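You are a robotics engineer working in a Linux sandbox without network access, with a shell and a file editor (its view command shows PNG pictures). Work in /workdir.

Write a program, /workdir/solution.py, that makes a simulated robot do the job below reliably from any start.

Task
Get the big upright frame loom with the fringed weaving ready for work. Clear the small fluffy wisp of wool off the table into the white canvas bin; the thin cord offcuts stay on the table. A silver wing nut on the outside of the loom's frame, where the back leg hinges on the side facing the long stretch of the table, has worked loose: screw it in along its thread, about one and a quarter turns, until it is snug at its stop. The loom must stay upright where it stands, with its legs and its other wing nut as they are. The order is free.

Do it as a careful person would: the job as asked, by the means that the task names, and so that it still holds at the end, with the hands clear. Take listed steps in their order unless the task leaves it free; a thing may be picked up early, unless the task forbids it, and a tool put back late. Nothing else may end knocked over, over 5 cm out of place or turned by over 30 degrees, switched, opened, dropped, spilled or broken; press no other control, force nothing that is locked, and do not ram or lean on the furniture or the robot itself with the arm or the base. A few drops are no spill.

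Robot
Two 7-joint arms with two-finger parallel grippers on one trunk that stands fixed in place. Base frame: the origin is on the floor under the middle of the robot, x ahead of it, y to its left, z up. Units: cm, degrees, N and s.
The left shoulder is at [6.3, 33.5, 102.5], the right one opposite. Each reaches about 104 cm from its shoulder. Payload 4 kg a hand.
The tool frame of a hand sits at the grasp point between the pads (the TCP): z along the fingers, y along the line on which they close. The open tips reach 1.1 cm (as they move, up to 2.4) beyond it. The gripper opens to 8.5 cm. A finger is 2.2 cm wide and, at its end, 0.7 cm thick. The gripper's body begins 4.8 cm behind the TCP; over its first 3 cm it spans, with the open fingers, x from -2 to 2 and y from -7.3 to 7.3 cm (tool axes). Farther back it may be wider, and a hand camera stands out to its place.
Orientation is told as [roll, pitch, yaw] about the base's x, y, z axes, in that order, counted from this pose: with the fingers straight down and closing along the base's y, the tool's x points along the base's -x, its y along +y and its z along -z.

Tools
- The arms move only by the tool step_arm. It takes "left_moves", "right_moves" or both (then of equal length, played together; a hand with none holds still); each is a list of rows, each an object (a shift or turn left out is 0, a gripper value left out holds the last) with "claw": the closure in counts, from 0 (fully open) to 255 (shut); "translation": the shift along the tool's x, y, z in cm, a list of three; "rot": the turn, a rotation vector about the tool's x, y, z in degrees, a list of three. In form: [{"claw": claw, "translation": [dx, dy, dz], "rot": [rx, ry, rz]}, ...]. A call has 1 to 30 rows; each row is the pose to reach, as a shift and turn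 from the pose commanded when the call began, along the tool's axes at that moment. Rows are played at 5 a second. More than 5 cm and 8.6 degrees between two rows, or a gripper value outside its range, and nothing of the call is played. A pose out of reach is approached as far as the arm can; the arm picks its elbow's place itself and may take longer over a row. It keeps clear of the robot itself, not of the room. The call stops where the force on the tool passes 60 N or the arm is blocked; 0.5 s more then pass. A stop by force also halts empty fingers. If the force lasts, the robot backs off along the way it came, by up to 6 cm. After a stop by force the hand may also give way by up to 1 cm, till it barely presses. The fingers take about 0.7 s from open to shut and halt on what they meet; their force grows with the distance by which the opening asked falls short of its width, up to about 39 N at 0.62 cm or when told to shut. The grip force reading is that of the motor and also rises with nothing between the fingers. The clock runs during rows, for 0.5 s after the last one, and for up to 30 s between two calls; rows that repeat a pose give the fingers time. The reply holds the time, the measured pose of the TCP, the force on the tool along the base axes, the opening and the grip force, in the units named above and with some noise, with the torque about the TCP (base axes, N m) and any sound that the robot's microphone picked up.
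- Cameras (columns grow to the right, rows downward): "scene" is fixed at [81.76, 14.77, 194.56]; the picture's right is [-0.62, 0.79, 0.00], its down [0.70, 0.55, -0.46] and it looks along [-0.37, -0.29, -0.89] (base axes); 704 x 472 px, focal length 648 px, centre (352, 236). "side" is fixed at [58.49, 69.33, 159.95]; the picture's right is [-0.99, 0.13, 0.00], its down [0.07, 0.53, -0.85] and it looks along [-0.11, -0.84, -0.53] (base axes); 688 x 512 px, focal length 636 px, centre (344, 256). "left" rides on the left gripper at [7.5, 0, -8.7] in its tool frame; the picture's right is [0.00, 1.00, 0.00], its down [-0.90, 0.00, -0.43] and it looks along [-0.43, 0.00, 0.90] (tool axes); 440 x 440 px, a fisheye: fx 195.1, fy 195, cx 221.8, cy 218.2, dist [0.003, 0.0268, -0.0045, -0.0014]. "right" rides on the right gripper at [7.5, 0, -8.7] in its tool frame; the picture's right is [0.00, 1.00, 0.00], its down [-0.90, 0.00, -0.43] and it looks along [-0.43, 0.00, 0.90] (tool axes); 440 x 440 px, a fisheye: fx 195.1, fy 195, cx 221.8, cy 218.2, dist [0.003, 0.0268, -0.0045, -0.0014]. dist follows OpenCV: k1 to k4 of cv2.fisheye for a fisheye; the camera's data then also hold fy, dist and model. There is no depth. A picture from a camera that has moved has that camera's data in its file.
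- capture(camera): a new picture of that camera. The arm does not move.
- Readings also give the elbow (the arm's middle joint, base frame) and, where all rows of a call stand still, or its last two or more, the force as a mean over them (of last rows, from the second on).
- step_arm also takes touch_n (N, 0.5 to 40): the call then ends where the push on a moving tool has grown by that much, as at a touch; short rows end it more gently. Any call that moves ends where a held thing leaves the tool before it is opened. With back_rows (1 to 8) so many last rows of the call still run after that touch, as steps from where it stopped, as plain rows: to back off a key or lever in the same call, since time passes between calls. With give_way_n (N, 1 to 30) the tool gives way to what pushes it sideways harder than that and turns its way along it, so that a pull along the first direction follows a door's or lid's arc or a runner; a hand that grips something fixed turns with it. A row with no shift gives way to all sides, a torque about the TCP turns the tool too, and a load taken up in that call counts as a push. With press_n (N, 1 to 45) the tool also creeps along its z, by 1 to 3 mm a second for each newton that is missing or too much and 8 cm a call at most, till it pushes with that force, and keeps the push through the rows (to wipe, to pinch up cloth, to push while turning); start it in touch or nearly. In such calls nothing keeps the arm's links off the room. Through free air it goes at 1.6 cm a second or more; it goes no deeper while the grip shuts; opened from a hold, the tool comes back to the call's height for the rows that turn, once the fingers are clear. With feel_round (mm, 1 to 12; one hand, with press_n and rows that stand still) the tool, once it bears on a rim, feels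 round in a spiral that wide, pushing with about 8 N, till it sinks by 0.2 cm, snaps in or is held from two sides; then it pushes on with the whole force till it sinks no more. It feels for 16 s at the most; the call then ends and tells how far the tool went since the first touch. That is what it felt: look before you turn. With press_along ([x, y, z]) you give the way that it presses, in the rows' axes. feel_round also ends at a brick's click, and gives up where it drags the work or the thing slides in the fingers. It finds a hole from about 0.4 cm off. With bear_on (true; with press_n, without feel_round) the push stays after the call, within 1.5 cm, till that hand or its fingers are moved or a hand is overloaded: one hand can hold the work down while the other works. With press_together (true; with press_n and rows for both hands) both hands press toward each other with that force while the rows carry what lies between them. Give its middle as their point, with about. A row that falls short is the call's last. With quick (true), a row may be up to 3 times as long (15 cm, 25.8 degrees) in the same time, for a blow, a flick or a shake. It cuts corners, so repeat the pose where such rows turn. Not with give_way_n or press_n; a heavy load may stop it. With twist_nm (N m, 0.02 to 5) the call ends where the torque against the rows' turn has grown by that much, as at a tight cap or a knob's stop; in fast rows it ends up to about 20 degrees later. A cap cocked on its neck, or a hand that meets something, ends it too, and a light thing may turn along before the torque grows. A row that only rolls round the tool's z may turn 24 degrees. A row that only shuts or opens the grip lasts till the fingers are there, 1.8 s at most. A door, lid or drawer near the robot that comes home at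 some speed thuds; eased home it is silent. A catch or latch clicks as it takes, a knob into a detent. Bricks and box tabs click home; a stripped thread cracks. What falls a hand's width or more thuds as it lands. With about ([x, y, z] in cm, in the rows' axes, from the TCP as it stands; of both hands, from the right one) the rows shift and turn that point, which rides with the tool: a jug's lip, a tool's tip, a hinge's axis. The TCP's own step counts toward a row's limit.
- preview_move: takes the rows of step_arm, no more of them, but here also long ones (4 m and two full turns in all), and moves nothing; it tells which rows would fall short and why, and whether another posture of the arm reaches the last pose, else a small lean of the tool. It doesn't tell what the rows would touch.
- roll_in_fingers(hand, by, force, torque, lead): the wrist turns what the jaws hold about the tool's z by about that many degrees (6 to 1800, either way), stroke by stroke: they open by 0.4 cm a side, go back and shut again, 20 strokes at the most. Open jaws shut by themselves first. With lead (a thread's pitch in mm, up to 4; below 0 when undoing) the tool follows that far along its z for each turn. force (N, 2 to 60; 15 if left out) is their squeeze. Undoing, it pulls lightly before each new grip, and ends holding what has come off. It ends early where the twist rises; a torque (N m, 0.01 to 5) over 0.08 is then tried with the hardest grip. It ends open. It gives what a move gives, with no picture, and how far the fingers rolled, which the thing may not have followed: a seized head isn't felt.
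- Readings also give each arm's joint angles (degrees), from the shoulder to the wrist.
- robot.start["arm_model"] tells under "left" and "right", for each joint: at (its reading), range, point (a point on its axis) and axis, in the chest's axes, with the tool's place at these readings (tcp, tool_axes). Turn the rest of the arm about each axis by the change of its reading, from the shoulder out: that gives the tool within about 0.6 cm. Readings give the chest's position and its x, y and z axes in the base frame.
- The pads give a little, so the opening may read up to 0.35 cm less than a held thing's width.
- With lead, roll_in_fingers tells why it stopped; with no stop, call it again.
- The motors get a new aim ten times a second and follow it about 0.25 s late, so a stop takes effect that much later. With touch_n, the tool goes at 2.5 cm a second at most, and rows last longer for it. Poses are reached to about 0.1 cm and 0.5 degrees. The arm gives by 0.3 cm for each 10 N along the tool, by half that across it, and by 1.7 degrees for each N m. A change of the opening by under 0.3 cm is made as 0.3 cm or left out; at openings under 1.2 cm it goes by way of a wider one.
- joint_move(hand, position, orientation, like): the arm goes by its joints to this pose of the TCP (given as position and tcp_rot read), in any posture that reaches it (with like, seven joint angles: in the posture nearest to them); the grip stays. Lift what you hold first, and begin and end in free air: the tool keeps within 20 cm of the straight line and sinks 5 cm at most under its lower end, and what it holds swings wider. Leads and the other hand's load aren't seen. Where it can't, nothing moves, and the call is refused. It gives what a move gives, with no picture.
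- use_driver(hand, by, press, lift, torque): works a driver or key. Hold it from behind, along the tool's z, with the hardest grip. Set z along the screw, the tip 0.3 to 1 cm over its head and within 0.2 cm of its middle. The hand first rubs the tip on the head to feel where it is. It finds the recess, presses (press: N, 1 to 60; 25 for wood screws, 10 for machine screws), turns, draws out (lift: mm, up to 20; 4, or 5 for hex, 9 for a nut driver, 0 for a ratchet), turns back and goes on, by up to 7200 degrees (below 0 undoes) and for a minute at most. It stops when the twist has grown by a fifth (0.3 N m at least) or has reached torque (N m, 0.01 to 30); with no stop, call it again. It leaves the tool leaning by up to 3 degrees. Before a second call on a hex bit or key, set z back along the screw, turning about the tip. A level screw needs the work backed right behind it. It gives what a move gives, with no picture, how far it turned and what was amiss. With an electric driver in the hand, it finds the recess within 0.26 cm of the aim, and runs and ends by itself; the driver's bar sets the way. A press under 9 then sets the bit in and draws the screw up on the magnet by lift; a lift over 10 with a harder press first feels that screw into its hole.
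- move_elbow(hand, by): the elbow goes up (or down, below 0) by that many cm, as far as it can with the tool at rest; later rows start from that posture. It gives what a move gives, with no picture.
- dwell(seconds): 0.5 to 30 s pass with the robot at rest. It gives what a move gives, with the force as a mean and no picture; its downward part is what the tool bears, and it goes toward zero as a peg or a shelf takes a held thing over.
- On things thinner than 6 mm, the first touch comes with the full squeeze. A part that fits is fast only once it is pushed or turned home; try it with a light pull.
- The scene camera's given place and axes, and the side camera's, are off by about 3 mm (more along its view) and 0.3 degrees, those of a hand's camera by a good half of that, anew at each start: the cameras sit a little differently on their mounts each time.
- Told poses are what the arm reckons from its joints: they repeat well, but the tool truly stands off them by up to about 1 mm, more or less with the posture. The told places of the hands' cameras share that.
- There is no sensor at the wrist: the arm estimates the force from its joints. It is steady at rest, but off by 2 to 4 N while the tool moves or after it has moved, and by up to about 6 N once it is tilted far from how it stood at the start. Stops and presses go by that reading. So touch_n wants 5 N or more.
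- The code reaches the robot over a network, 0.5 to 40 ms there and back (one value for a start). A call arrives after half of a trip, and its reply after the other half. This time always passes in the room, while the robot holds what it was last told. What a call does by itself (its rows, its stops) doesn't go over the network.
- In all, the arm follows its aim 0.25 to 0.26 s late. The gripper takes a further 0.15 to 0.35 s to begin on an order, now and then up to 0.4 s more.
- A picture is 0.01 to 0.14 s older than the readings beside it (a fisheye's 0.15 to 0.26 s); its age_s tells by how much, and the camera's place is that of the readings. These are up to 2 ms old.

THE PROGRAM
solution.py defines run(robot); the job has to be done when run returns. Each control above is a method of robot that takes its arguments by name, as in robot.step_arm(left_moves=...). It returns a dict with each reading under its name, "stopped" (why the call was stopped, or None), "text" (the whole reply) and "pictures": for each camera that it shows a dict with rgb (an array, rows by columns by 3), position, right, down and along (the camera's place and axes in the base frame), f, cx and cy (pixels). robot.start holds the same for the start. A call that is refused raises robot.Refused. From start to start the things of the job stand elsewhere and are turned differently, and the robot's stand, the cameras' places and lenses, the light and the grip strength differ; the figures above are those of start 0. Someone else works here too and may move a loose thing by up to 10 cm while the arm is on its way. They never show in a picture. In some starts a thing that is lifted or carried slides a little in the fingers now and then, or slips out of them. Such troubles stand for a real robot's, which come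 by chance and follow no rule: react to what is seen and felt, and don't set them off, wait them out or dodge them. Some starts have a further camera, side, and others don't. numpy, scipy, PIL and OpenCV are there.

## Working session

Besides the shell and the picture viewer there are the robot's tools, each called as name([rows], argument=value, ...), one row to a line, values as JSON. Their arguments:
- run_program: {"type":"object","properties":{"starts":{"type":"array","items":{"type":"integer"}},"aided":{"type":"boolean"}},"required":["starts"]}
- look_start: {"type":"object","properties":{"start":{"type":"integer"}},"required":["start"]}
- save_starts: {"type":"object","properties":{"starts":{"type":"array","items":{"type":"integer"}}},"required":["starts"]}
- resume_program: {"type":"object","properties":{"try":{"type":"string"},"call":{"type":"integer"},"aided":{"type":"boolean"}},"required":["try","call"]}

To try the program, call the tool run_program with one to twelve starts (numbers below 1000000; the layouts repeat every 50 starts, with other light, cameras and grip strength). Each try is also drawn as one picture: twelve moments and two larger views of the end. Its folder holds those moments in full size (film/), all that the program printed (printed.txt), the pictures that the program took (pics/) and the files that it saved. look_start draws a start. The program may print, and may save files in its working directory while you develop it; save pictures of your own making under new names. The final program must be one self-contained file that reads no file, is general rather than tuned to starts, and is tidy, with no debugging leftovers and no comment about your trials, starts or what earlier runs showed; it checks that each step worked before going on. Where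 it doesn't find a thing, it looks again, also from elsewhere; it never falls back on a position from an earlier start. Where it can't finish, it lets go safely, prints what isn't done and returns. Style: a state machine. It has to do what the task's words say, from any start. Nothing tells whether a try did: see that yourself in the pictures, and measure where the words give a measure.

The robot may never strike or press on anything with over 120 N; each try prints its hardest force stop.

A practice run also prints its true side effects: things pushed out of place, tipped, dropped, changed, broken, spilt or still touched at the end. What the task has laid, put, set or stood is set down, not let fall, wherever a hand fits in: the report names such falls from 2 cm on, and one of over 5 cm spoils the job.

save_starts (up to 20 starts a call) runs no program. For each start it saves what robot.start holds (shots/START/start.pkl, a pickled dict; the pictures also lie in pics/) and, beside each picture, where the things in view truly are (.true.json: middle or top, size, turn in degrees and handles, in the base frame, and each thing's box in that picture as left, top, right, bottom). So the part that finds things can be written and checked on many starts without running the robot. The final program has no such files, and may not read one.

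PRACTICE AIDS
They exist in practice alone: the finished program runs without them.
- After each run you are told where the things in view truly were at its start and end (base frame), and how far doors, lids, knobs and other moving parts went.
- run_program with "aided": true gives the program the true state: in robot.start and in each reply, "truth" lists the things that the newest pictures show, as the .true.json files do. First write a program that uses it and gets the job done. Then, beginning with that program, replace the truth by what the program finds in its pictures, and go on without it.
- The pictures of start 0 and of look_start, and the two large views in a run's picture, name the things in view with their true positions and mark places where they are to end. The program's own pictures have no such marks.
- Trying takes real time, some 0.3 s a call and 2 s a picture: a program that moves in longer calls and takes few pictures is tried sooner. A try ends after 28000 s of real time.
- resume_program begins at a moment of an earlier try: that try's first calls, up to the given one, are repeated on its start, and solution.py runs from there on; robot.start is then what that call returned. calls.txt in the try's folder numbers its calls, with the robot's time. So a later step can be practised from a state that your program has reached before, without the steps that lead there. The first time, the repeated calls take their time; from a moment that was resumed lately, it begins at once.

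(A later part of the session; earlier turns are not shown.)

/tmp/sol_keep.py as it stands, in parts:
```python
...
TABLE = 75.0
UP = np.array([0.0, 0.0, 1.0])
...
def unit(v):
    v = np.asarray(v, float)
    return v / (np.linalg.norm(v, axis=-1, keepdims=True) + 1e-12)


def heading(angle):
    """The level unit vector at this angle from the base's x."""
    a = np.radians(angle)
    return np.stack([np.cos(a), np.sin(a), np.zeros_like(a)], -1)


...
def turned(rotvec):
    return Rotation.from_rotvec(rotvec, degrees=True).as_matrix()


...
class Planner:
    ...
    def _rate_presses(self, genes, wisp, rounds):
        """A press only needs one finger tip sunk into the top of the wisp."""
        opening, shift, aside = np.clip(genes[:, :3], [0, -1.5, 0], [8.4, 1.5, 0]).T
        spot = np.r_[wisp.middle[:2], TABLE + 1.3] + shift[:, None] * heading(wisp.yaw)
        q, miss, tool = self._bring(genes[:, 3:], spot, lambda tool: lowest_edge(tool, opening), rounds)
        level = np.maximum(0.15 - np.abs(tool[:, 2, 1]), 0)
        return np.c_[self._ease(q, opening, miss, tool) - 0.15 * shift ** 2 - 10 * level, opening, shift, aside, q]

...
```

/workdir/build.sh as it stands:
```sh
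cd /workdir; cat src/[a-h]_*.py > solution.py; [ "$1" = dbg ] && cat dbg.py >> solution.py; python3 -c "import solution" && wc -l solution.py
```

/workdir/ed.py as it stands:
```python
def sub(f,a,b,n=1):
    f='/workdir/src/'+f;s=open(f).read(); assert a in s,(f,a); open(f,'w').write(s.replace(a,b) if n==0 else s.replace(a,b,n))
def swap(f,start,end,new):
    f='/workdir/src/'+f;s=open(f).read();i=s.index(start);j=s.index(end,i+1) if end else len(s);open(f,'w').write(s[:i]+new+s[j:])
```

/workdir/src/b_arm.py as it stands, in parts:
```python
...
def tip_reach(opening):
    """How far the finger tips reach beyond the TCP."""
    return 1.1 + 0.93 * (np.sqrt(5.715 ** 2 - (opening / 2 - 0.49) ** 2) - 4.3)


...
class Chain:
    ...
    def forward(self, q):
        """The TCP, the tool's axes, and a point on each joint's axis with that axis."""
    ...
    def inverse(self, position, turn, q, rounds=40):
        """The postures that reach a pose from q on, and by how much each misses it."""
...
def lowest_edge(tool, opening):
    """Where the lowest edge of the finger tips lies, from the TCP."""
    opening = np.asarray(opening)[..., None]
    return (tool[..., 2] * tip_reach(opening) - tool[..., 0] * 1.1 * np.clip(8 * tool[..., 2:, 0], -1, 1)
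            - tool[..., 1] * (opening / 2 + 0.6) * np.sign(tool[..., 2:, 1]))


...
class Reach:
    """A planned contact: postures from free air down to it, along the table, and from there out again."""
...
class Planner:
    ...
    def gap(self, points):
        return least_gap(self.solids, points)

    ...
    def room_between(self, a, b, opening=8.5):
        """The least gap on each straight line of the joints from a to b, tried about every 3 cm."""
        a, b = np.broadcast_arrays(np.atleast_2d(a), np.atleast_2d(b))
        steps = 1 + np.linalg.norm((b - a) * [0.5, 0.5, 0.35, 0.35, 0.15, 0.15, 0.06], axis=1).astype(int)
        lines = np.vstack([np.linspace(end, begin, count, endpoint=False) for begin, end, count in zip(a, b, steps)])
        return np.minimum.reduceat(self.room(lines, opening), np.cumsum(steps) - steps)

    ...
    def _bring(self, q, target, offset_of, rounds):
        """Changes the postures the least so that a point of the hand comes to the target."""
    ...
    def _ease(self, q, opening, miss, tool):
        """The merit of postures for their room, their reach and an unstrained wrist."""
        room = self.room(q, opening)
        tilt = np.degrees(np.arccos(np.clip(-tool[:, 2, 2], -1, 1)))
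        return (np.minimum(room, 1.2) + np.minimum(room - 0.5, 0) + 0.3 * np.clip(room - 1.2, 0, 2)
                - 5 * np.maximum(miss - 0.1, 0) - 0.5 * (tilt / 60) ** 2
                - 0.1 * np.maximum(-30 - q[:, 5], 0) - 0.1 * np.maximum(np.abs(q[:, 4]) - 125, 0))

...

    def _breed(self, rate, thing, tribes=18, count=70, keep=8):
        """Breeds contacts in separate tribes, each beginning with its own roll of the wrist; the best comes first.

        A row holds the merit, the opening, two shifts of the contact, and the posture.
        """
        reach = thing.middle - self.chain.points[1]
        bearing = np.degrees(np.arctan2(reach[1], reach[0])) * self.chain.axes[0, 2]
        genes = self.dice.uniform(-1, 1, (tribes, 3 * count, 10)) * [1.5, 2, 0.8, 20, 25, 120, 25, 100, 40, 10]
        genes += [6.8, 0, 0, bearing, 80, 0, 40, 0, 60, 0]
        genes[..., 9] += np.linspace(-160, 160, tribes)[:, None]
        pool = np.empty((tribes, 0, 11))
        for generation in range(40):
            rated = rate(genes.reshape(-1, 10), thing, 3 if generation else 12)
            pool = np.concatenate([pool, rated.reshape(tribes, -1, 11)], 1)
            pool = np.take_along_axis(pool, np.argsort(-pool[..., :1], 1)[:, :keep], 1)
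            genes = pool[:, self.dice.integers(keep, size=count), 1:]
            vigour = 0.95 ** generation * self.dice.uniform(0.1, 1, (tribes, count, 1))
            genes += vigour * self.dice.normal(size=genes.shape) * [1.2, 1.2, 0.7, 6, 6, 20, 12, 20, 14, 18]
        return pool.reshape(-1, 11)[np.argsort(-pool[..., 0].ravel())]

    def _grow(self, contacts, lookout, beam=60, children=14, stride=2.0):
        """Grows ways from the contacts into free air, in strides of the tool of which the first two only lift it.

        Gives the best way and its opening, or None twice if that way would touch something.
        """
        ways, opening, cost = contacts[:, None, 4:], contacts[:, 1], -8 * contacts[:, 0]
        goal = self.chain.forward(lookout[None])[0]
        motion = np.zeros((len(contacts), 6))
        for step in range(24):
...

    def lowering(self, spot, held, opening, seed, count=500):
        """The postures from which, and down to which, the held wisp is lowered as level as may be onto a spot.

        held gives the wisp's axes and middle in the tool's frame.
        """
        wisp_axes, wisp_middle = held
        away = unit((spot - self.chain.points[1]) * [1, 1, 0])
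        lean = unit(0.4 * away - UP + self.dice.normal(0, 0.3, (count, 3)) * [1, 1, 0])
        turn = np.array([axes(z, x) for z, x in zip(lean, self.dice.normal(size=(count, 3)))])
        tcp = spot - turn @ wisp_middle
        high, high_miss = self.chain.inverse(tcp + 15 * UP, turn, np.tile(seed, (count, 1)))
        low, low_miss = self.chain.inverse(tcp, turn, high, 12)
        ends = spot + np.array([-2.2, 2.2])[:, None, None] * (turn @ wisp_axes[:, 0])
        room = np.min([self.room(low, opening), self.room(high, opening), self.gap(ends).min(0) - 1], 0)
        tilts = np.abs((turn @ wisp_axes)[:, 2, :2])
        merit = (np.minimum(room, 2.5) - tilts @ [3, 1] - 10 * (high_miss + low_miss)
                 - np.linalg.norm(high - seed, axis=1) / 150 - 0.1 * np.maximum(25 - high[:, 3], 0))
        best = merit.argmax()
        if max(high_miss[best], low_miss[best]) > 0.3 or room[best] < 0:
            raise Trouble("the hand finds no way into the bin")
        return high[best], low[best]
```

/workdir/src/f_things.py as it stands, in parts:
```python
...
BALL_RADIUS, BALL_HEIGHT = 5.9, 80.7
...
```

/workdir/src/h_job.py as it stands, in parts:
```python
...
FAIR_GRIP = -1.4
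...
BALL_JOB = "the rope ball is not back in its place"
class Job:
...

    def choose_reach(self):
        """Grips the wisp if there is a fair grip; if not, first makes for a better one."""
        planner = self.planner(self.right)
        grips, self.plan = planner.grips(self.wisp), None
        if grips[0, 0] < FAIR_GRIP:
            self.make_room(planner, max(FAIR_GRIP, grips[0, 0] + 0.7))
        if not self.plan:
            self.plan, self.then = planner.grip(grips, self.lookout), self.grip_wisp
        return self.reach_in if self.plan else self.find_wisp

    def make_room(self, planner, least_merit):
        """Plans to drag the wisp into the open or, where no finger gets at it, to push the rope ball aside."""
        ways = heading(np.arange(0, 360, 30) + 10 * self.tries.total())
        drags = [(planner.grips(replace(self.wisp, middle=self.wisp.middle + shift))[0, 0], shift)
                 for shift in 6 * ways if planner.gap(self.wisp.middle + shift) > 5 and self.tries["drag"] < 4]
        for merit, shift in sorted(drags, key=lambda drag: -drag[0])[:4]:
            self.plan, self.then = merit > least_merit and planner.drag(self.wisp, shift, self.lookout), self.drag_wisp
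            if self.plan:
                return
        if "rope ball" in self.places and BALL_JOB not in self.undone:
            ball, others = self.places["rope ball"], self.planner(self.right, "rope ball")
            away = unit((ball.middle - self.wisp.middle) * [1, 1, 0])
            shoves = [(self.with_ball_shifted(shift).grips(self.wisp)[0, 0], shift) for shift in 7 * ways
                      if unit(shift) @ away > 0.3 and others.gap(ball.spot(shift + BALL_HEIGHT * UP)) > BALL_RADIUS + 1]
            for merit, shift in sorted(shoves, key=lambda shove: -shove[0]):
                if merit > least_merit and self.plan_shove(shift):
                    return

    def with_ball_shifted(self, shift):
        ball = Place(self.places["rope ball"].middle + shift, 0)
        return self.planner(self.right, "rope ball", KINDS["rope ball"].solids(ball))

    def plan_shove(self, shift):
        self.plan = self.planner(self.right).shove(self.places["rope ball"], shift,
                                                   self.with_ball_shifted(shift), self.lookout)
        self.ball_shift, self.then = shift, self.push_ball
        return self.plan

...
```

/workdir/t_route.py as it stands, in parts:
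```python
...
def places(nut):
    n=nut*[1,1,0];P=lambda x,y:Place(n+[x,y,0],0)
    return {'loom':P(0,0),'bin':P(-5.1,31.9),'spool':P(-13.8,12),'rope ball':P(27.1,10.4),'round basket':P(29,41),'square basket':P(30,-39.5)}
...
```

```bash
cd /workdir; python3 - <<'E'
from ed import *
swap('b_arm.py','    def _grow(','    def lowering','''    def _grow(self, contacts, lookout, least_room, stroke=(), beam=60, children=14, stride=2.0):
        """Grows ways from the contacts into free air: the best one and its opening, or None twice.

        The finger tip first goes along the stroke's level directions; the next two strides only lift the tool.
        """
        ways, opening, cost = contacts[:, None, 4:], contacts[:, 1], -8 * contacts[:, 0]
        goal = self.chain.forward(lookout[None])[0]
        motion = np.zeros((len(contacts), 6))
        for step in range(-len(stroke), 20):
            ways, opening, cost, before = (np.repeat(x, children, 0) for x in (ways, opening, cost, motion))
            tcp, tool = self.chain.forward(ways[:, -1])[:2]
            motion = before + self.dice.normal(size=before.shape) * [0.4, 0.4, 0.4, 1.8, 1.8, 1.8]
            if step < 0:
                motion[:, :3] = stroke[step]
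            elif step < 2:
                lift = motion[:, :3] + (UP - tool[..., 2]) * (0.2 if step else 0.7)
                motion = np.c_[lift - tool[..., 1] * np.sum(lift * tool[..., 1], 1, keepdims=True), 0 * lift]
            motion = np.c_[unit(motion[:, :3]), np.clip(motion[:, 3:], -4, 4)]
            next_tool = turned(motion[:, 3:]) @ tool
            tip = tcp + lowest_edge(tool, opening) + stride * motion[:, :3]
            target = tip - lowest_edge(next_tool, opening)
            q, miss = self.chain.inverse(target, next_tool, ways[:, -1], 4)
            room = self.room(q, opening)
            cost = (cost + 3 * np.maximum(np.clip(1.4 + 0.2 * step, 1.4, 4.5) - room, 0) ** 2
                    + 25 * np.maximum(0.9 - room, 0) + 30 * np.maximum(miss - 0.1, 0)
                    + 0.6 * np.sum((motion - before)[:, :3] ** 2, 1) + 0.004 * np.sum((q - ways[:, -1]) ** 2, 1))
            ahead = -1.2 * np.minimum(room, 6)
            if step >= 0:
                ahead += 0.4 * np.linalg.norm(target - goal, axis=1)
                cost += 8 * np.maximum(TABLE + min(1.3 + 1.0 * step, 2.6 + 0.3 * step) - tip[:, 2], 0)
            keep = np.argsort(cost + ahead)[:beam]
            ways = np.concatenate([ways, q[:, None]], 1)[keep]
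            opening, cost, motion = opening[keep], cost[keep], motion[keep]
            if step >= 5 and room[keep[0]] > 4.5 and self.room(ways[0], opening[0]).min() > least_room:
                if step >= 10 or self.room_between(ways[0, -1], lookout, opening[0])[0] > 4:
                    return ways[0], opening[0]
        return None, None

    def _way_from(self, q, opening, lookout):
        return self._grow(np.tile(np.r_[0, opening, 0, 0, q], (40, 1)), lookout, 0.5)[0]

    def grips(self, wisp):
        return self._breed(self._rate_grips, wisp)

    def grip(self, grips, lookout):
        """Plans the way to one of the best of these grips, or None."""
        way, opening = self._grow(grips, lookout, 0.2)
        return None if way is None else Reach(way[::-1], [], way, opening)

    def presses(self, wisp):
        return self._breed(self._rate_presses, wisp)

    def drag(self, presses, way, lookout, strides=4):
        """Plans to drag the wisp in this direction from one of the best of these presses, or None."""
        way_out, opening = self._grow(presses, lookout, 0.8, [way] * strides)
        way_back = None if way_out is None else self._way_from(way_out[0], opening, lookout)
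        return None if way_back is None else Reach(way_back[::-1], way_out[1:strides + 1], way_out[strides:], opening)

    def shove(self, ball, shift, after, lookout, gap=1.3):
        """Plans to push the rope ball, nested against the side of both fingers so that it cannot turn, or None.

        after is the planner for the room with the ball shifted.
        """
        way, middle = unit(shift), ball.spot(BALL_HEIGHT * UP)

        def rate(genes, _, rounds):
            opening, deeper, aside = np.clip(genes[:, :3], [4.5, -2, 0], [7, 2, 0]).T

            def nest(tool):
                out = np.sign(tool[..., 0] @ way) * (1.1 + np.sqrt(BALL_RADIUS ** 2 - opening ** 2 / 4) + gap)
                return tool[..., 0] * out[:, None] + tool[..., 2] * (tip_reach(opening) - 1.7 - 0.3 * deeper)[:, None]

            q, miss, tool = self._bring(genes[:, 3:], middle, nest, rounds)
            end, end_miss = self.chain.inverse(middle - nest(tool) + shift, tool, q, 3)
            merit = np.minimum(self._ease(q, opening, miss, tool), after._ease(end, opening, end_miss, tool))
            astray = tool[..., 0] @ np.c_[np.cross(way, UP), UP]
            return np.c_[merit - astray ** 2 @ [23, 3], opening, deeper, aside, q]

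        merit, opening, _, _, *q = self._breed(rate, ball)[0]
        tcp, tool = self.chain.forward(np.array([q]))[:2]
        slide = self.chain.inverse(tcp + [shift + gap * way, shift], tool, np.array([q, q]))[0]
        way_back, way_out = self._way_from(q, opening, lookout), after._way_from(slide[1], opening, lookout)
        if merit < -0.8 or way_back is None or way_out is None:
            return None
        return Reach(way_back[::-1], slide, way_out, opening)

''')
sub('b_arm.py','    def _breed(','''    def _rate_presses(self, genes, wisp, rounds):
        """A press only needs one finger tip sunk into the top of the wisp."""
        opening, shift, aside = np.clip(genes[:, :3], [0, -1.5, 0], [8.4, 1.5, 0]).T
        spot = np.r_[wisp.middle[:2], TABLE + 0.9] + shift[:, None] * heading(wisp.yaw)
        q, miss, tool = self._bring(genes[:, 3:], spot, lambda tool: lowest_edge(tool, opening), rounds)
        level = np.maximum(0.15 - np.abs(tool[:, 2, 1]), 0)
        return np.c_[self._ease(q, opening, miss, tool) - 0.15 * shift ** 2 - 10 * level, opening, shift, aside, q]

    def _breed(''')
swap('h_job.py','    def choose_reach','    def with_ball_shifted','''    def choose_reach(self):
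        """Grips the wisp if there is a fair grip; if not, first makes for a better one."""
        planner = self.planner(self.right)
        grips, self.plan = planner.grips(self.wisp), None
        if grips[0, 0] < FAIR_GRIP:
            ways, better = heading(np.arange(0, 360, 20) + 7 * self.tries.total()), grips[0, 0] + 0.7
            if not self.plan_drag(planner, ways, better):
                self.plan_ball_aside(ways, max(better, FAIR_GRIP))
        if not self.plan:
            self.plan, self.then = planner.grip(grips, self.lookout), self.grip_wisp
        return self.reach_in if self.plan else self.find_wisp

    def plan_drag(self, planner, ways, least_merit):
        """Plans to drag the wisp with one finger, the way that leads to the best grip."""
        presses = planner.presses(self.wisp)
        if presses[0, 0] < 0.5 or self.tries["drag"] >= 4:
            return None
        ends = [(replace(self.wisp, middle=self.wisp.middle + 6 * way), way) for way in ways]
        merits = [(planner.grips(end)[0, 0], way) for end, way in ends if planner.gap(end.middle) > 5]
        for merit, way in sorted(merits, key=lambda pair: -pair[0]):
            if merit > least_merit and not self.plan:
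                self.plan, self.then = planner.drag(presses, way, self.lookout), self.drag_wisp
        return self.plan

    def plan_ball_aside(self, ways, least_merit):
        """Plans to push the rope ball away from the wisp, the way that leads to the best grip."""
        if "rope ball" not in self.places or BALL_JOB in self.undone:
            return
        ball, others = self.places["rope ball"].spot(BALL_HEIGHT * UP), self.planner(self.right, "rope ball")
        merits = [(self.with_ball_shifted(shift).grips(self.wisp)[0, 0], shift) for shift in 7 * ways
                  if unit(shift) @ unit(ball - self.wisp.middle) > 0.3 and others.gap(ball + shift) > BALL_RADIUS + 1]
        for merit, shift in sorted(merits, key=lambda pair: -pair[0]):
            if merit > least_merit and not self.plan:
                self.plan_shove(shift)

''')
E
bash build.sh dbg
export OMP_NUM_THREADS=1; python3 t_plan.py 5 21 12 > /tmp/1 & python3 t_plan.py 23 19 32; wait; cat /tmp/1
```

```text
1440 solution.py
23 [39.  8.] -147 [ 61. -19.] 28s push_ball n7 w6.7 1.1 0.9 1.1 1.8 3.0 sl17 sk57 t36 sh5.9 [-6.  4.  0.] 1.1 2.2 3.1 4.0 5.1 [ 7. -5.  5.]
23 [39.  8.] -147 [ 61. -19.] 4s grip_wisp n9 w6.2 1.0 1.4 1.8 2.5 3.4 sl3 sk26 t51 sh0.2 
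23 back (np.float64(4.5), '1.1 1.3 1.6 2.1 2.8', 'sl16 sk32 t17 sh-23.9', array([ 8., -6.,  1.]))
19 [17. -9.] 7 [ 61. -14.] 44s drag_wisp n21 w8.2 1.3 0.8 0.6 1.1 1.0 sl36 sk24 t63 sh-1.9 1.2 1.3 1.5 1.4 [-7.  4.  0.]
19 [13. -6.] 7 [ 61. -14.] 3s grip_wisp n15 w6.1 1.2 1.1 1.0 1.6 2.1 sl7 sk33 t47 sh-1.4 
32 [20. -4.] -124 [ 61. -14.] 36s drag_wisp n7 w6.9 1.2 1.3 1.1 1.4 2.5 sl30 sk34 t31 sh0.6 1.5 1.8 1.8 1.6 [ 2. -8.  0.]
32 [21. -8.] -124 [ 61. -14.] 3s grip_wisp n8 w8.0 1.1 1.5 1.8 1.9 2.3 sl10 sk51 t34 sh-0.2 
5 [38. 10.] -120 [ 56. -19.] 30s push_ball n7 w5.7 1.1 0.9 1.0 1.8 3.1 sl14 sk87 t28 sh5.5 [-6.  4.  0.] 1.1 2.2 3.3 3.9 4.4 [ 8. -5.  4.]
5 [38. 10.] -120 [ 56. -19.] 3s grip_wisp n10 w7.4 1.8 2.1 2.5 3.3 3.5 sl4 sk44 t39 sh-0.0 
5 back (np.float64(4.5), '1.1 1.6 1.9 2.4 3.4', 'sl10 sk33 t10 sh-23.2', array([ 8., -5., -0.]))
21 [39.  8.] 42 [ 56. -24.] 26s push_ball n7 w4.9 1.1 0.8 0.6 1.3 2.5 sl18 sk69 t27 sh-4.5 [-6.  4.  0.] 1.1 2.2 2.8 3.3 4.1 [ 8. -5.  3.]
21 [39.  8.] 42 [ 56. -24.] 3s grip_wisp n10 w6.6 3.0 3.3 3.8 3.9 4.8 sl3 sk33 t37 sh0.1 
21 back (np.float64(4.5), '1.1 1.5 1.8 2.4 3.1', 'sl10 sk33 t10 sh-23.9', array([ 8., -5.,  0.]))
12 [17. -6.] -165 [ 56. -14.] 36s drag_wisp n8 w8.3 1.4 1.5 0.9 1.4 2.1 sl9 sk86 t24 sh-4.5 1.6 2.1 2.4 1.7 [ 8.  1. -0.]
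12 [22. -5.] -165 [ 56. -14.] 3s grip_wisp n7 w8.1 1.2 1.6 1.8 1.9 2.6 sl6 sk50 t25 sh-0.4 
```

```bash
cd /workdir; ls; wc -l src/*.py; cat build.sh; cat lg.sh; cat lgw.sh
```

```text
H.npy
aid.py
base.py
build.sh
dbg.py
ed.py
focus.py
kin.py
lg.sh
lgw.sh
lib.py
m_kin.py
mon.py
mont.py
nutd.py
nutx.py
nutx2.py
pics
runs
shots
solution.py
src
start0
sweep.py
t19.py
t_ball.py
t_drag.py
t_grasp.py
t_near.py
t_nut.py
t_plan.py
t_route.py
t_see.py
tab.py
wire.py
   98 src/a_geom.py
  319 src/b_arm.py
  123 src/c_hand.py
   80 src/d_camera.py
   77 src/e_shapes.py
   80 src/f_things.py
   90 src/g_spot.py
  523 src/h_job.py
 1390 total
cd /workdir; cat src/[a-h]_*.py > solution.py; [ "$1" = dbg ] && cat dbg.py >> solution.py; python3 -c "import solution" && wc -l solution.py
n=$(ls runs|tail -1|cut -c1-3); for d in runs/${1:-$n}_*$2; do echo "== $d"; sed 's/array//g;s/  */ /g;s/stopped in row//;s/(right hand): //;s/(left hand): /L /;s/the force on the tool changed by as much as was asked.*/touch/;s/nut \[[^]]*\] yaw [-0-9.]* wings/wg/;s/ cpu[01] / /' $d/log.txt | grep -v -E "^(finish|leave_loom|check_wisp|survey|look_around|steady)"; done
bash lg.sh $1 $2 | grep -v -E "^(find_nut|turn_nut|check_nut|grip_nut.*w0.[89])| touch$"
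```

```bash
cd /workdir; cat src/a_geom.py src/b_arm.py src/c_hand.py
```

```text
"""Gets the frame loom ready: screws its loose wing nut home and clears the wisp of wool into the bin.

Lengths are in cm and angles in degrees, in the robot's base frame unless a name says otherwise.
"""
import copy
import warnings
from collections import Counter
from dataclasses import dataclass, replace

import cv2
import numpy as np
from scipy.spatial.transform import Rotation

TABLE = 75.0
UP = np.array([0.0, 0.0, 1.0])
FINGERS_DOWN = np.diag([-1.0, 1.0, -1.0])


class Trouble(Exception):
    """A step did not work; the message says what is amiss."""


# ---------------------------------------------------------------- geometry

def unit(v):
    v = np.asarray(v, float)
    return v / (np.linalg.norm(v, axis=-1, keepdims=True) + 1e-12)


def heading(angle):
    """The level unit vector at this angle from the base's x."""
    a = np.radians(angle)
    return np.stack([np.cos(a), np.sin(a), np.zeros_like(a)], -1)


def axes(z, x):
    """The rotation with this z axis whose x axis is nearest to x."""
    z = unit(z)
    x = unit(x - z * np.dot(x, z))
    return np.column_stack([x, np.cross(z, x), z])


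def turned(rotvec):
    return Rotation.from_rotvec(rotvec, degrees=True).as_matrix()


def rotvec_of(matrix):
    return Rotation.from_matrix(matrix).as_rotvec(degrees=True)


def rpy_of(matrix):
    with warnings.catch_warnings():
        warnings.simplefilter("ignore")
        return Rotation.from_matrix(matrix @ FINGERS_DOWN.T).as_euler("xyz", degrees=True)


def matrix_of(rpy):
    return Rotation.from_euler("xyz", rpy, degrees=True).as_matrix() @ FINGERS_DOWN


def box(middle, half, turn=np.eye(3)):
    """The signed distance to a box, as a function of points. The other solids work alike."""
    def distance(points):
        d = np.abs((points - middle) @ turn) - half
        return np.linalg.norm(np.maximum(d, 0), axis=-1) + np.minimum(d.max(-1), 0)
    return distance


def rod(a, b, radius):
    span = b - a

    def distance(points):
        t = np.clip((points - a) @ span / (span @ span + 1e-9), 0, 1)
        return np.linalg.norm(points - a - t[..., None] * span, axis=-1) - radius
    return distance


def balls(centres, radii):
    return lambda points: (np.linalg.norm(points[..., None, :] - centres, axis=-1) - radii).min(-1)


def tub(middle, yaw, half, corner, top, taper=0.0, wall=np.inf):
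    """An upright solid on the table with a rounded rectangle for its rim, narrower by taper at its foot."""
    flat = turned(UP * yaw)[:2, :2]
    slant = np.cos(np.arctan2(taper, top - TABLE))

    def distance(points):
        above = points[..., 2] - top
        inset = taper * np.clip(-above / (top - TABLE), 0, 1)
        d = np.abs((points[..., :2] - middle[:2]) @ flat) - half + corner + inset[..., None]
        side = slant * (np.linalg.norm(np.maximum(d, 0), axis=-1) + np.minimum(d.max(-1), 0) - corner)
        side = np.maximum(side, -side - wall)
        return np.hypot(np.maximum(side, 0), np.maximum(above, 0)) + np.minimum(np.maximum(side, above), 0)
    return distance


def least_gap(solids, points):
    return np.min([solid(points) for solid in solids], 0)

# ---------------------------------------------------------------- the arm's model

def tip_reach(opening):
    """How far the finger tips reach beyond the TCP."""
    return 1.1 + 0.93 * (np.sqrt(5.715 ** 2 - (opening / 2 - 0.49) ** 2) - 4.3)


def claw_for(opening):
    return int(np.interp(opening, [0, 0.6, 1.8, 3.5, 5.2, 6.9, 8.5], [255, 240, 200, 150, 100, 50, 0]))


def hand_balls(opening):
    """Balls (x, y, z, radius in the tool frame) that cover a hand with its cameras, for each opening."""
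    half, tip = opening / 2, tip_reach(opening)
    joint_y = np.interp(half, [0, 2.1, 4.25], [5.55, 6.1, 6.2])
    joint_z = np.interp(half, [0, 2.1, 4.25], [-6.4, -7.4, -8.75])
    cover = [(0, 0, z, 4.0) for z in (-10, -13, -16, -19, -22, -25)]
    cover += [(-3.2, 0, -10.3, 2.4), (5, 0, -11, 2.3), (5.3, 0, -15.5, 2.8)]
    for side in (-1, 1):
        for x in (-0.55, 0.55):
            cover += [(x, side * (half + out), tip - back, radius) for out, back, radius in
                      ((0.35, 0.6, 0.7), (0.5, 1.9, 0.8), (1.0, 3.5, 1.05), (2.3, 5.1, 1.1))]
        cover += [(0, side * (half + 2.4 + joint_y) / 2, (tip - 5.1 + joint_z) / 2, 1.4),
                  (0, side * joint_y, joint_z, 1.5), (0, side * (half / 2 + 1), tip / 2 - 5.9, 2.2),
                  (0, side * 3.6, -8.3, 2.1), (7.6, side * 0.6, -9.7, 2.6), (5.6, side * 2.4, -16, 2.6)]
    return np.stack([np.stack(np.broadcast_arrays(opening, *ball)[1:], -1) for ball in cover], -2)


class Chain:
    """The kinematics of one arm, worked out for many postures (rows of joint angles) at once."""

    def __init__(self, start, hand):
        model = start["arm_model"][hand]
        chest, origin = np.array(start["chest axes"]).T, np.array(start["chest position"])
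        self.rest = np.array(model["at"])
        self.low, self.high = np.array(model["range"]).T + np.array([[6, 6, 6, 11, 6, 6, 6], [-6] * 7])
        self.points = np.array(model["point"]) @ chest.T + origin
        self.axes = unit(np.array(model["axis"]) @ chest.T)
        self.tcp = chest @ model["tcp"] + origin
        self.tool = chest @ np.array(model["tool_axes"]).T

    def forward(self, q):
        """The TCP, the tool's axes, and a point on each joint's axis with that axis."""
        turn, shift = np.tile(np.eye(3), (len(q), 1, 1)), np.zeros((len(q), 3))
        points, joint_axes = np.empty((len(q), 7, 3)), np.empty((len(q), 7, 3))
        for i, (point, axis) in enumerate(zip(self.points, self.axes)):
            points[:, i], joint_axes[:, i] = turn @ point + shift, turn @ axis
            turn = turn @ turned((q[:, i, None] - self.rest[i]) * axis)
            shift = points[:, i] - turn @ point
        return turn @ self.tcp + shift, turn @ self.tool, points, joint_axes

    def nudge(self, q, jacobian, error):
        """The least change of the joints that makes up for an error."""
        gram = jacobian.transpose(0, 2, 1) @ jacobian + 4 * np.eye(error.shape[1])
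        step = np.degrees(jacobian @ np.linalg.solve(gram, error[..., None]))[..., 0]
        step *= np.minimum(1, 22 / (np.abs(step).max(1, keepdims=True) + 1e-9))
        return np.clip(q + step, self.low, self.high)

    def inverse(self, position, turn, q, rounds=40):
        """The postures that reach a pose from q on, and by how much each misses it."""
        for left in range(rounds, -1, -1):
            tcp, tool, points, joint_axes = self.forward(q)
            error = np.c_[position - tcp, 20 * np.radians(rotvec_of(turn @ tool.transpose(0, 2, 1)))]
            if left:
                jacobian = np.concatenate([np.cross(joint_axes, tcp[:, None] - points), 20 * joint_axes], -1)
                q = self.nudge(q, jacobian, error)
        return q, np.linalg.norm(error, axis=1)

    def body(self, q, opening):
        """The centres and radii of balls that cover the hand and the arm."""
        tcp, tool, points, joint_axes = self.forward(q)
        hand = hand_balls(np.broadcast_to(opening, len(q)))
        shoulder, elbow, wrist = (points[:, i, None] for i in (1, 3, 5))
        share = np.linspace(0.12, 0.88, 7)[:, None]
        both = np.array([[-1.0], [1.0]])
        centres = [tcp[:, None] + hand[..., :3] @ tool.transpose(0, 2, 1),
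                   shoulder + (0.3 + 0.7 * share) * (elbow - shoulder), elbow + 1.5 * both * joint_axes[:, 3, None],
                   elbow + share * (wrist - elbow), wrist + 1.2 * both * joint_axes[:, 5, None]]
        return np.concatenate(centres, 1), np.r_[hand[0, :, 3], [5.0] * 7, 5.3, 5.3, [4.4] * 9]


def lowest_edge(tool, opening):
    """Where the lowest edge of the finger tips lies, from the TCP."""
    opening = np.asarray(opening)[..., None]
    return (tool[..., 2] * tip_reach(opening) - tool[..., 0] * 1.1 * np.clip(8 * tool[..., 2:, 0], -1, 1)
            - tool[..., 1] * (opening / 2 + 0.6) * np.sign(tool[..., 2:, 1]))


@dataclass
class Reach:
    """A planned contact: postures from free air down to it, along the table, and from there out again."""
    way_in: np.ndarray
    slide: np.ndarray
    way_out: np.ndarray
    opening: float


class Planner:
    """Finds postures and ways for one arm that keep clear of the given solids."""

    def __init__(self, chain, solids, seed=0):
        self.chain, self.solids = chain, solids
        self.dice = np.random.default_rng(seed)

    def gap(self, points):
        return least_gap(self.solids, points)

    def room(self, q, opening=8.5):
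        """The least gap between the arm and anything else; only the fingers may come near the table."""
        centres, radii = self.chain.body(q, opening)
        over_table = np.where(radii > 1.3, centres[..., 2] - TABLE, np.inf)
        return (np.minimum(self.gap(centres), over_table) - radii).min(1)

    def room_between(self, a, b, opening=8.5):
        """The least gap on each straight line of the joints from a to b, tried about every 3 cm."""
        a, b = np.broadcast_arrays(np.atleast_2d(a), np.atleast_2d(b))
        steps = 1 + np.linalg.norm((b - a) * [0.5, 0.5, 0.35, 0.35, 0.15, 0.15, 0.06], axis=1).astype(int)
        lines = np.vstack([np.linspace(end, begin, count, endpoint=False) for begin, end, count in zip(a, b, steps)])
        return np.minimum.reduceat(self.room(lines, opening), np.cumsum(steps) - steps)

    def route(self, a, b, opening=8.5, count=60):
        """Postures after a, ending with b, between which the joints can go straight."""
        wanted = min(6.0, self.room(np.array([a, b]), opening).min() - 1.0)
        if self.room_between(a, b, opening)[0] >= wanted:
            return [b]
        best = np.linspace(a, b, 4)
        for spread in (40, 40, 30, 30, 20, 20, 12, 12, 8):
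            ways = np.tile(best, (count, 1, 1))
            bend = self.dice.normal(size=(count, 1, 7)) + 0.6 * self.dice.normal(size=(count, 2, 7))
            ways[:, 1:3] += np.linspace(0, spread, count)[:, None, None] * bend
            ways[:, 1:3] = np.clip(ways[:, 1:3], self.chain.low, self.chain.high)
            room = np.min([self.room_between(ways[:, i], ways[:, i + 1], opening) for i in range(3)], 0)
            length = np.linalg.norm(np.diff(ways, axis=1), axis=2).sum(1)
            choice = np.argmin(length + 80 * np.maximum(wanted - room, 0))
            best = ways[choice]
        if room[choice] < min(wanted, 2.5):
            raise Trouble("the arm finds no free way")
        return best[1:]

    def _bring(self, q, target, offset_of, rounds):
        """Changes the postures the least so that a point of the hand comes to the target."""
        for left in range(rounds, -1, -1):
            tcp, tool, points, joint_axes = self.chain.forward(q)
            point = tcp + offset_of(tool)
            if left:
                q = self.chain.nudge(q, np.cross(joint_axes, point[:, None] - points), target - point)
        return q, np.linalg.norm(target - point, axis=1), tool

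    def _ease(self, q, opening, miss, tool):
        """The merit of postures for their room, their reach and an unstrained wrist."""
        room = self.room(q, opening)
        tilt = np.degrees(np.arccos(np.clip(-tool[:, 2, 2], -1, 1)))
        return (np.minimum(room, 1.2) + np.minimum(room - 0.5, 0) + 0.3 * np.clip(room - 1.2, 0, 2)
                - 5 * np.maximum(miss - 0.1, 0) - 0.5 * (tilt / 60) ** 2
                - 0.1 * np.maximum(-30 - q[:, 5], 0) - 0.1 * np.maximum(np.abs(q[:, 4]) - 125, 0))

    def _rate_grips(self, genes, wisp, rounds):
        """A good grip closes level and across the wisp's middle, with the finger tips just above the table."""
        opening, shift, aside = np.clip(genes[:, :3], [4.6, -2.4, -2], [8.4, 2.4, 2]).T
        along = heading(wisp.yaw)

        def pinch(tool):
            between = tool[..., 2] * (tip_reach(opening) - 0.9)[:, None] + tool[..., 1] * aside[:, None]
            return np.c_[between[:, :2], lowest_edge(tool, opening)[:, 2]]

        spot = np.r_[wisp.middle[:2], TABLE + 0.25] + shift[:, None] * along
        q, miss, tool = self._bring(genes[:, 3:], spot, pinch, rounds)
        slope = np.degrees(np.arcsin(np.clip(np.abs(tool[:, 2, 1]), 0, 1)))
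        closing = unit(tool[..., 1] * [1, 1, 0])
        skew = np.degrees(np.arcsin(np.clip(np.abs(closing @ along), 0, 1)))
        outline = heading(np.arange(0, 360, 10)) * WISP_HALF @ turned(UP * wisp.yaw).T - shift[:, None, None] * along
        across = np.einsum("nki,ni->nk", outline, closing) + aside[:, None]
        beside = np.einsum("nki,ni->nk", outline, np.cross(closing, UP))
        play = opening / 2 - np.where(np.abs(beside) < 1.5, np.abs(across), 0).max(1)
        litter = wisp.litter - (spot - aside[:, None] * closing)[:, None]
        near = np.minimum(opening[:, None] / 2 + 1.3 - np.abs(np.einsum("nki,ni->nk", litter, closing)),
                          1.8 - np.abs(np.einsum("nki,ni->nk", litter, np.cross(closing, UP))))
        merit = (self._ease(q, opening, miss, tool) - 1.5 * np.maximum(0.7 - play, 0) - 0.5 * (slope / 10) ** 2
                 - 1.2 * np.tanh(np.clip(near, 0, 1).sum(1) / 4)
                 - np.interp(skew, [0, 30, 50, 65], [0, 0.1, 0.4, 1.1])
                 - 0.5 * (shift / 2) ** 2 - 0.05 * opening - 0.2 * np.abs(aside))
        return np.c_[merit, opening, shift, aside, q]

    def _rate_presses(self, genes, wisp, rounds):
        """A press only needs one finger tip sunk into the top of the wisp."""
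        opening, shift, aside = np.clip(genes[:, :3], [0, -1.5, 0], [8.4, 1.5, 0]).T
        spot = np.r_[wisp.middle[:2], TABLE + 0.9] + shift[:, None] * heading(wisp.yaw)
        q, miss, tool = self._bring(genes[:, 3:], spot, lambda tool: lowest_edge(tool, opening), rounds)
        level = np.maximum(0.15 - np.abs(tool[:, 2, 1]), 0)
        return np.c_[self._ease(q, opening, miss, tool) - 0.15 * shift ** 2 - 10 * level, opening, shift, aside, q]

    def _breed(self, rate, thing, tribes=18, count=70, keep=8):
        """Breeds contacts in separate tribes, each beginning with its own roll of the wrist; the best comes first.

        A row holds the merit, the opening, two shifts of the contact, and the posture.
        """
        reach = thing.middle - self.chain.points[1]
        bearing = np.degrees(np.arctan2(reach[1], reach[0])) * self.chain.axes[0, 2]
        genes = self.dice.uniform(-1, 1, (tribes, 3 * count, 10)) * [1.5, 2, 0.8, 20, 25, 120, 25, 100, 40, 10]
        genes += [6.8, 0, 0, bearing, 80, 0, 40, 0, 60, 0]
        genes[..., 9] += np.linspace(-160, 160, tribes)[:, None]
        pool = np.empty((tribes, 0, 11))
        for generation in range(40):
            rated = rate(genes.reshape(-1, 10), thing, 3 if generation else 12)
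            pool = np.concatenate([pool, rated.reshape(tribes, -1, 11)], 1)
            pool = np.take_along_axis(pool, np.argsort(-pool[..., :1], 1)[:, :keep], 1)
            genes = pool[:, self.dice.integers(keep, size=count), 1:]
            vigour = 0.95 ** generation * self.dice.uniform(0.1, 1, (tribes, count, 1))
            genes += vigour * self.dice.normal(size=genes.shape) * [1.2, 1.2, 0.7, 6, 6, 20, 12, 20, 14, 18]
        return pool.reshape(-1, 11)[np.argsort(-pool[..., 0].ravel())]

    def _grow(self, contacts, lookout, least_room, stroke=(), beam=60, children=14, stride=2.0):
        """Grows ways from the contacts into free air: the best one and its opening, or None twice.

        The finger tip first goes along the stroke's level directions; the next two strides only lift the tool.
        """
        ways, opening, cost = contacts[:, None, 4:], contacts[:, 1], -8 * contacts[:, 0]
        goal = self.chain.forward(lookout[None])[0]
        motion = np.zeros((len(contacts), 6))
        for step in range(-len(stroke), 20):
            ways, opening, cost, before = (np.repeat(x, children, 0) for x in (ways, opening, cost, motion))
            tcp, tool = self.chain.forward(ways[:, -1])[:2]
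            motion = before + self.dice.normal(size=before.shape) * [0.4, 0.4, 0.4, 1.8, 1.8, 1.8]
            if step < 0:
                motion[:, :3] = stroke[step]
            elif step < 2:
                lift = motion[:, :3] + (UP - tool[..., 2]) * (0.2 if step else 0.7)
                motion = np.c_[lift - tool[..., 1] * np.sum(lift * tool[..., 1], 1, keepdims=True), 0 * lift]
            motion = np.c_[unit(motion[:, :3]), np.clip(motion[:, 3:], -4, 4)]
            next_tool = turned(motion[:, 3:]) @ tool
            tip = tcp + lowest_edge(tool, opening) + stride * motion[:, :3]
            target = tip - lowest_edge(next_tool, opening)
            q, miss = self.chain.inverse(target, next_tool, ways[:, -1], 4)
            room = self.room(q, opening)
            cost = (cost + 3 * np.maximum(np.clip(1.4 + 0.2 * step, 1.4, 4.5) - room, 0) ** 2
                    + 25 * np.maximum(0.9 - room, 0) + 30 * np.maximum(miss - 0.1, 0)
                    + 0.6 * np.sum((motion - before)[:, :3] ** 2, 1) + 0.004 * np.sum((q - ways[:, -1]) ** 2, 1))
            ahead = -1.2 * np.minimum(room, 6)
            if step >= 0:
                ahead += 0.4 * np.linalg.norm(target - goal, axis=1)
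                cost += 8 * np.maximum(TABLE + min(1.3 + 1.0 * step, 2.6 + 0.3 * step) - tip[:, 2], 0)
            keep = np.argsort(cost + ahead)[:beam]
            ways = np.concatenate([ways, q[:, None]], 1)[keep]
            opening, cost, motion = opening[keep], cost[keep], motion[keep]
            if step >= 5 and room[keep[0]] > 4.5 and self.room(ways[0], opening[0]).min() > least_room:
                if step >= 10 or self.room_between(ways[0, -1], lookout, opening[0])[0] > 4:
                    return ways[0], opening[0]
        return None, None

    def _way_from(self, q, opening, lookout):
        return self._grow(np.tile(np.r_[0, opening, 0, 0, q], (40, 1)), lookout, 0.5)[0]

    def grips(self, wisp):
        return self._breed(self._rate_grips, wisp)

    def grip(self, grips, lookout):
        """Plans the way to one of the best of these grips, or None."""
        way, opening = self._grow(grips, lookout, 0.2)
        return None if way is None else Reach(way[::-1], [], way, opening)

    def presses(self, wisp):
        return self._breed(self._rate_presses, wisp)

    def drag(self, presses, way, lookout, strides=4):
        """Plans to drag the wisp in this direction from one of the best of these presses, or None."""
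        way_out, opening = self._grow(presses, lookout, 0.8, [way] * strides)
        way_back = None if way_out is None else self._way_from(way_out[0], opening, lookout)
        return None if way_back is None else Reach(way_back[::-1], way_out[1:strides + 1], way_out[strides:], opening)

    def shove(self, ball, shift, after, lookout, gap=1.3):
        """Plans to push the rope ball, nested against the side of both fingers so that it cannot turn, or None.

        after is the planner for the room with the ball shifted.
        """
        way, middle = unit(shift), ball.spot(BALL_HEIGHT * UP)

        def rate(genes, _, rounds):
            opening, deeper, aside = np.clip(genes[:, :3], [4.5, -2, 0], [7, 2, 0]).T

            def nest(tool):
                out = np.sign(tool[..., 0] @ way) * (1.1 + np.sqrt(BALL_RADIUS ** 2 - opening ** 2 / 4) + gap)
                return tool[..., 0] * out[:, None] + tool[..., 2] * (tip_reach(opening) - 1.7 - 0.3 * deeper)[:, None]

            q, miss, tool = self._bring(genes[:, 3:], middle, nest, rounds)
            end, end_miss = self.chain.inverse(middle - nest(tool) + shift, tool, q, 3)
            merit = np.minimum(self._ease(q, opening, miss, tool), after._ease(end, opening, end_miss, tool))
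            astray = tool[..., 0] @ np.c_[np.cross(way, UP), UP]
            return np.c_[merit - astray ** 2 @ [23, 3], opening, deeper, aside, q]

        merit, opening, _, _, *q = self._breed(rate, ball)[0]
        tcp, tool = self.chain.forward(np.array([q]))[:2]
        slide = self.chain.inverse(tcp + [shift + gap * way, shift], tool, np.array([q, q]))[0]
        way_back, way_out = self._way_from(q, opening, lookout), after._way_from(slide[1], opening, lookout)
        if merit < -0.8 or way_back is None or way_out is None:
            return None
        return Reach(way_back[::-1], slide, way_out, opening)

    def lowering(self, spot, held, opening, seed, count=500):
        """The postures from which, and down to which, the held wisp is lowered as level as may be onto a spot.

        held gives the wisp's axes and middle in the tool's frame.
        """
        wisp_axes, wisp_middle = held
        away = unit((spot - self.chain.points[1]) * [1, 1, 0])
        lean = unit(0.4 * away - UP + self.dice.normal(0, 0.3, (count, 3)) * [1, 1, 0])
        turn = np.array([axes(z, x) for z, x in zip(lean, self.dice.normal(size=(count, 3)))])
        tcp = spot - turn @ wisp_middle
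        high, high_miss = self.chain.inverse(tcp + 15 * UP, turn, np.tile(seed, (count, 1)))
        low, low_miss = self.chain.inverse(tcp, turn, high, 12)
        ends = spot + np.array([-2.2, 2.2])[:, None, None] * (turn @ wisp_axes[:, 0])
        room = np.min([self.room(low, opening), self.room(high, opening), self.gap(ends).min(0) - 1], 0)
        tilts = np.abs((turn @ wisp_axes)[:, 2, :2])
        merit = (np.minimum(room, 2.5) - tilts @ [3, 1] - 10 * (high_miss + low_miss)
                 - np.linalg.norm(high - seed, axis=1) / 150 - 0.1 * np.maximum(25 - high[:, 3], 0))
        best = merit.argmax()
        if max(high_miss[best], low_miss[best]) > 0.3 or room[best] < 0:
            raise Trouble("the hand finds no way into the bin")
        return high[best], low[best]

# ---------------------------------------------------------------- driving a hand

class Hand:
    """One arm of the robot; keeps its last readings and the pose it was told to take."""

    def __init__(self, robot, name):
        self.robot, self.name = robot, name
        self.chain = Chain(robot.start, name)
        self.reply = robot.start
        self.aim, self.aim_turn = self.position, self.turn
        self.way_out = []

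    def read(self, what):
        return np.array(self.reply[f"{self.name}_{what}"], float)

    @property
    def position(self):
        return self.read("position")

    @property
    def turn(self):
        return matrix_of(self.read("tcp_rot"))

    @property
    def joints(self):
        return self.read("joint angles")

    @property
    def opening(self):
        return float(self.read("width"))

    def _arrive(self, reply, position, turn):
        """Notes a move's reply and tells whether the move got to its end."""
        self.reply = reply
        arrived = not reply["stopped"] and np.linalg.norm(self.position - position) < 1.5
        self.aim, self.aim_turn = (position, turn) if arrived else (self.position, self.turn)
        return arrived

    def follow(self, poses, claw=None, stride=2.0, swing=8.0, **guards):
        """Takes the tool through the poses on straight lines; False if it was stopped."""
        path, (position, turn) = [], (self.aim, self.aim_turn)
        for next_position, next_turn in poses:
            shift, rotvec = next_position - position, rotvec_of(next_turn @ turn.T)
            rows = int(np.ceil(max(np.linalg.norm(shift) / stride - 0.1, np.linalg.norm(rotvec) / swing, 1)))
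            path += [(position + shift * k / rows, turned(rotvec * k / rows) @ turn) for k in range(1, rows + 1)]
            position, turn = next_position, next_turn
        for first in range(0, len(path), 20):
            part = path[first:first + 20]
            moves = [{"translation": ((p - self.aim) @ self.aim_turn).tolist(),
                      "rot": rotvec_of(self.aim_turn.T @ t).tolist(),
                      **({} if claw is None else {"claw": claw})} for p, t in part]
            if not self._arrive(self.robot.step_arm(**{f"{self.name}_moves": moves}, **guards), *part[-1]):
                return False
        return True

    def move(self, position=None, turn=None, **how):
        return self.follow([(self.aim if position is None else position,
                             self.aim_turn if turn is None else turn)], **how)

    def swing_to(self, q):
        """Goes straight by the joints, in pieces short enough to leave the arm no other way."""
        start = self.joints
        pieces = int(np.ceil(np.abs((q - start)[:6]).max() / 40 + 1e-6))
        for k in range(1, pieces + 1):
            posture = start + (q - start) * k / pieces
            position, turn = (x[0] for x in self.chain.forward(posture[None])[:2])
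            try:
                reply = self.robot.joint_move(hand=self.name, position=position.tolist(),
                                              orientation=rpy_of(turn).tolist(), like=posture.tolist())
                arrived = self._arrive(reply, position, turn)
            except self.robot.Refused:
                arrived = self.follow(self.poses(np.linspace(self.joints, posture, 8)[1:]))
                self.match_elbow(posture)
            if not arrived:
                raise Trouble(f"the {self.name} arm was stopped on its way")

    def poses(self, postures):
        return list(zip(*self.chain.forward(postures)[:2]))

    def match_elbow(self, q):
        """Swings the elbow to the height that it has in this posture."""
        wanted, elbow = self.chain.forward(np.array([q, self.joints]))[2][:, 3, 2]
        if abs(wanted - elbow) > 0.5:
            self.reply = self.robot.move_elbow(hand=self.name, by=float(wanted - elbow))

    def roll(self, by, swing=8.0):
        """Turns the tool about its own z."""
        return self.follow([(self.aim, self.aim_turn @ turned(UP * by * k / 4)) for k in range(1, 5)]
                           if abs(by) > 90 else [(self.aim, self.aim_turn @ turned(UP * by))], swing=swing)

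    def open_to(self, opening):
        self.move(claw=claw_for(opening))

    def back_out(self):
        """Takes the tool along its noted way out, from the pose that lies nearest."""
        for _ in range(4):
            if self.way_out:
                nearest = np.argmin([np.linalg.norm(position - self.aim) for position, _ in self.way_out])
                if self.follow(self.way_out[min(nearest + 1, len(self.way_out) - 1):]):
                    self.way_out = []
        if self.way_out:
            raise Trouble(f"the {self.name} hand cannot back out")

    def wait(self, seconds=0.5):
        self.reply = self.robot.dwell(seconds=seconds)

    def solids(self):
        centres, radii = self.chain.body(self.joints[None], self.opening)
        return [balls(centres[0, radii >= 4], radii[radii >= 4] + 3)]

    def mask(self, camera):
        """Leaves this arm out of a picture."""
        centres, radii = self.chain.body(self.joints[None], self.opening)
        tcp, tool = (x[0] for x in self.chain.forward(self.joints[None])[:2])
        centres = (centres[0] - tcp) @ tool @ self.turn.T + self.position
        far_enough = np.linalg.norm(centres - camera.position, axis=1) > 1.7 * radii
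        camera.hide(centres[far_enough], radii[far_enough])
        return camera

    def look(self):
        self.wait()
        return self.mask(Camera(self.robot.capture(camera=self.name)["pictures"][self.name]))
```

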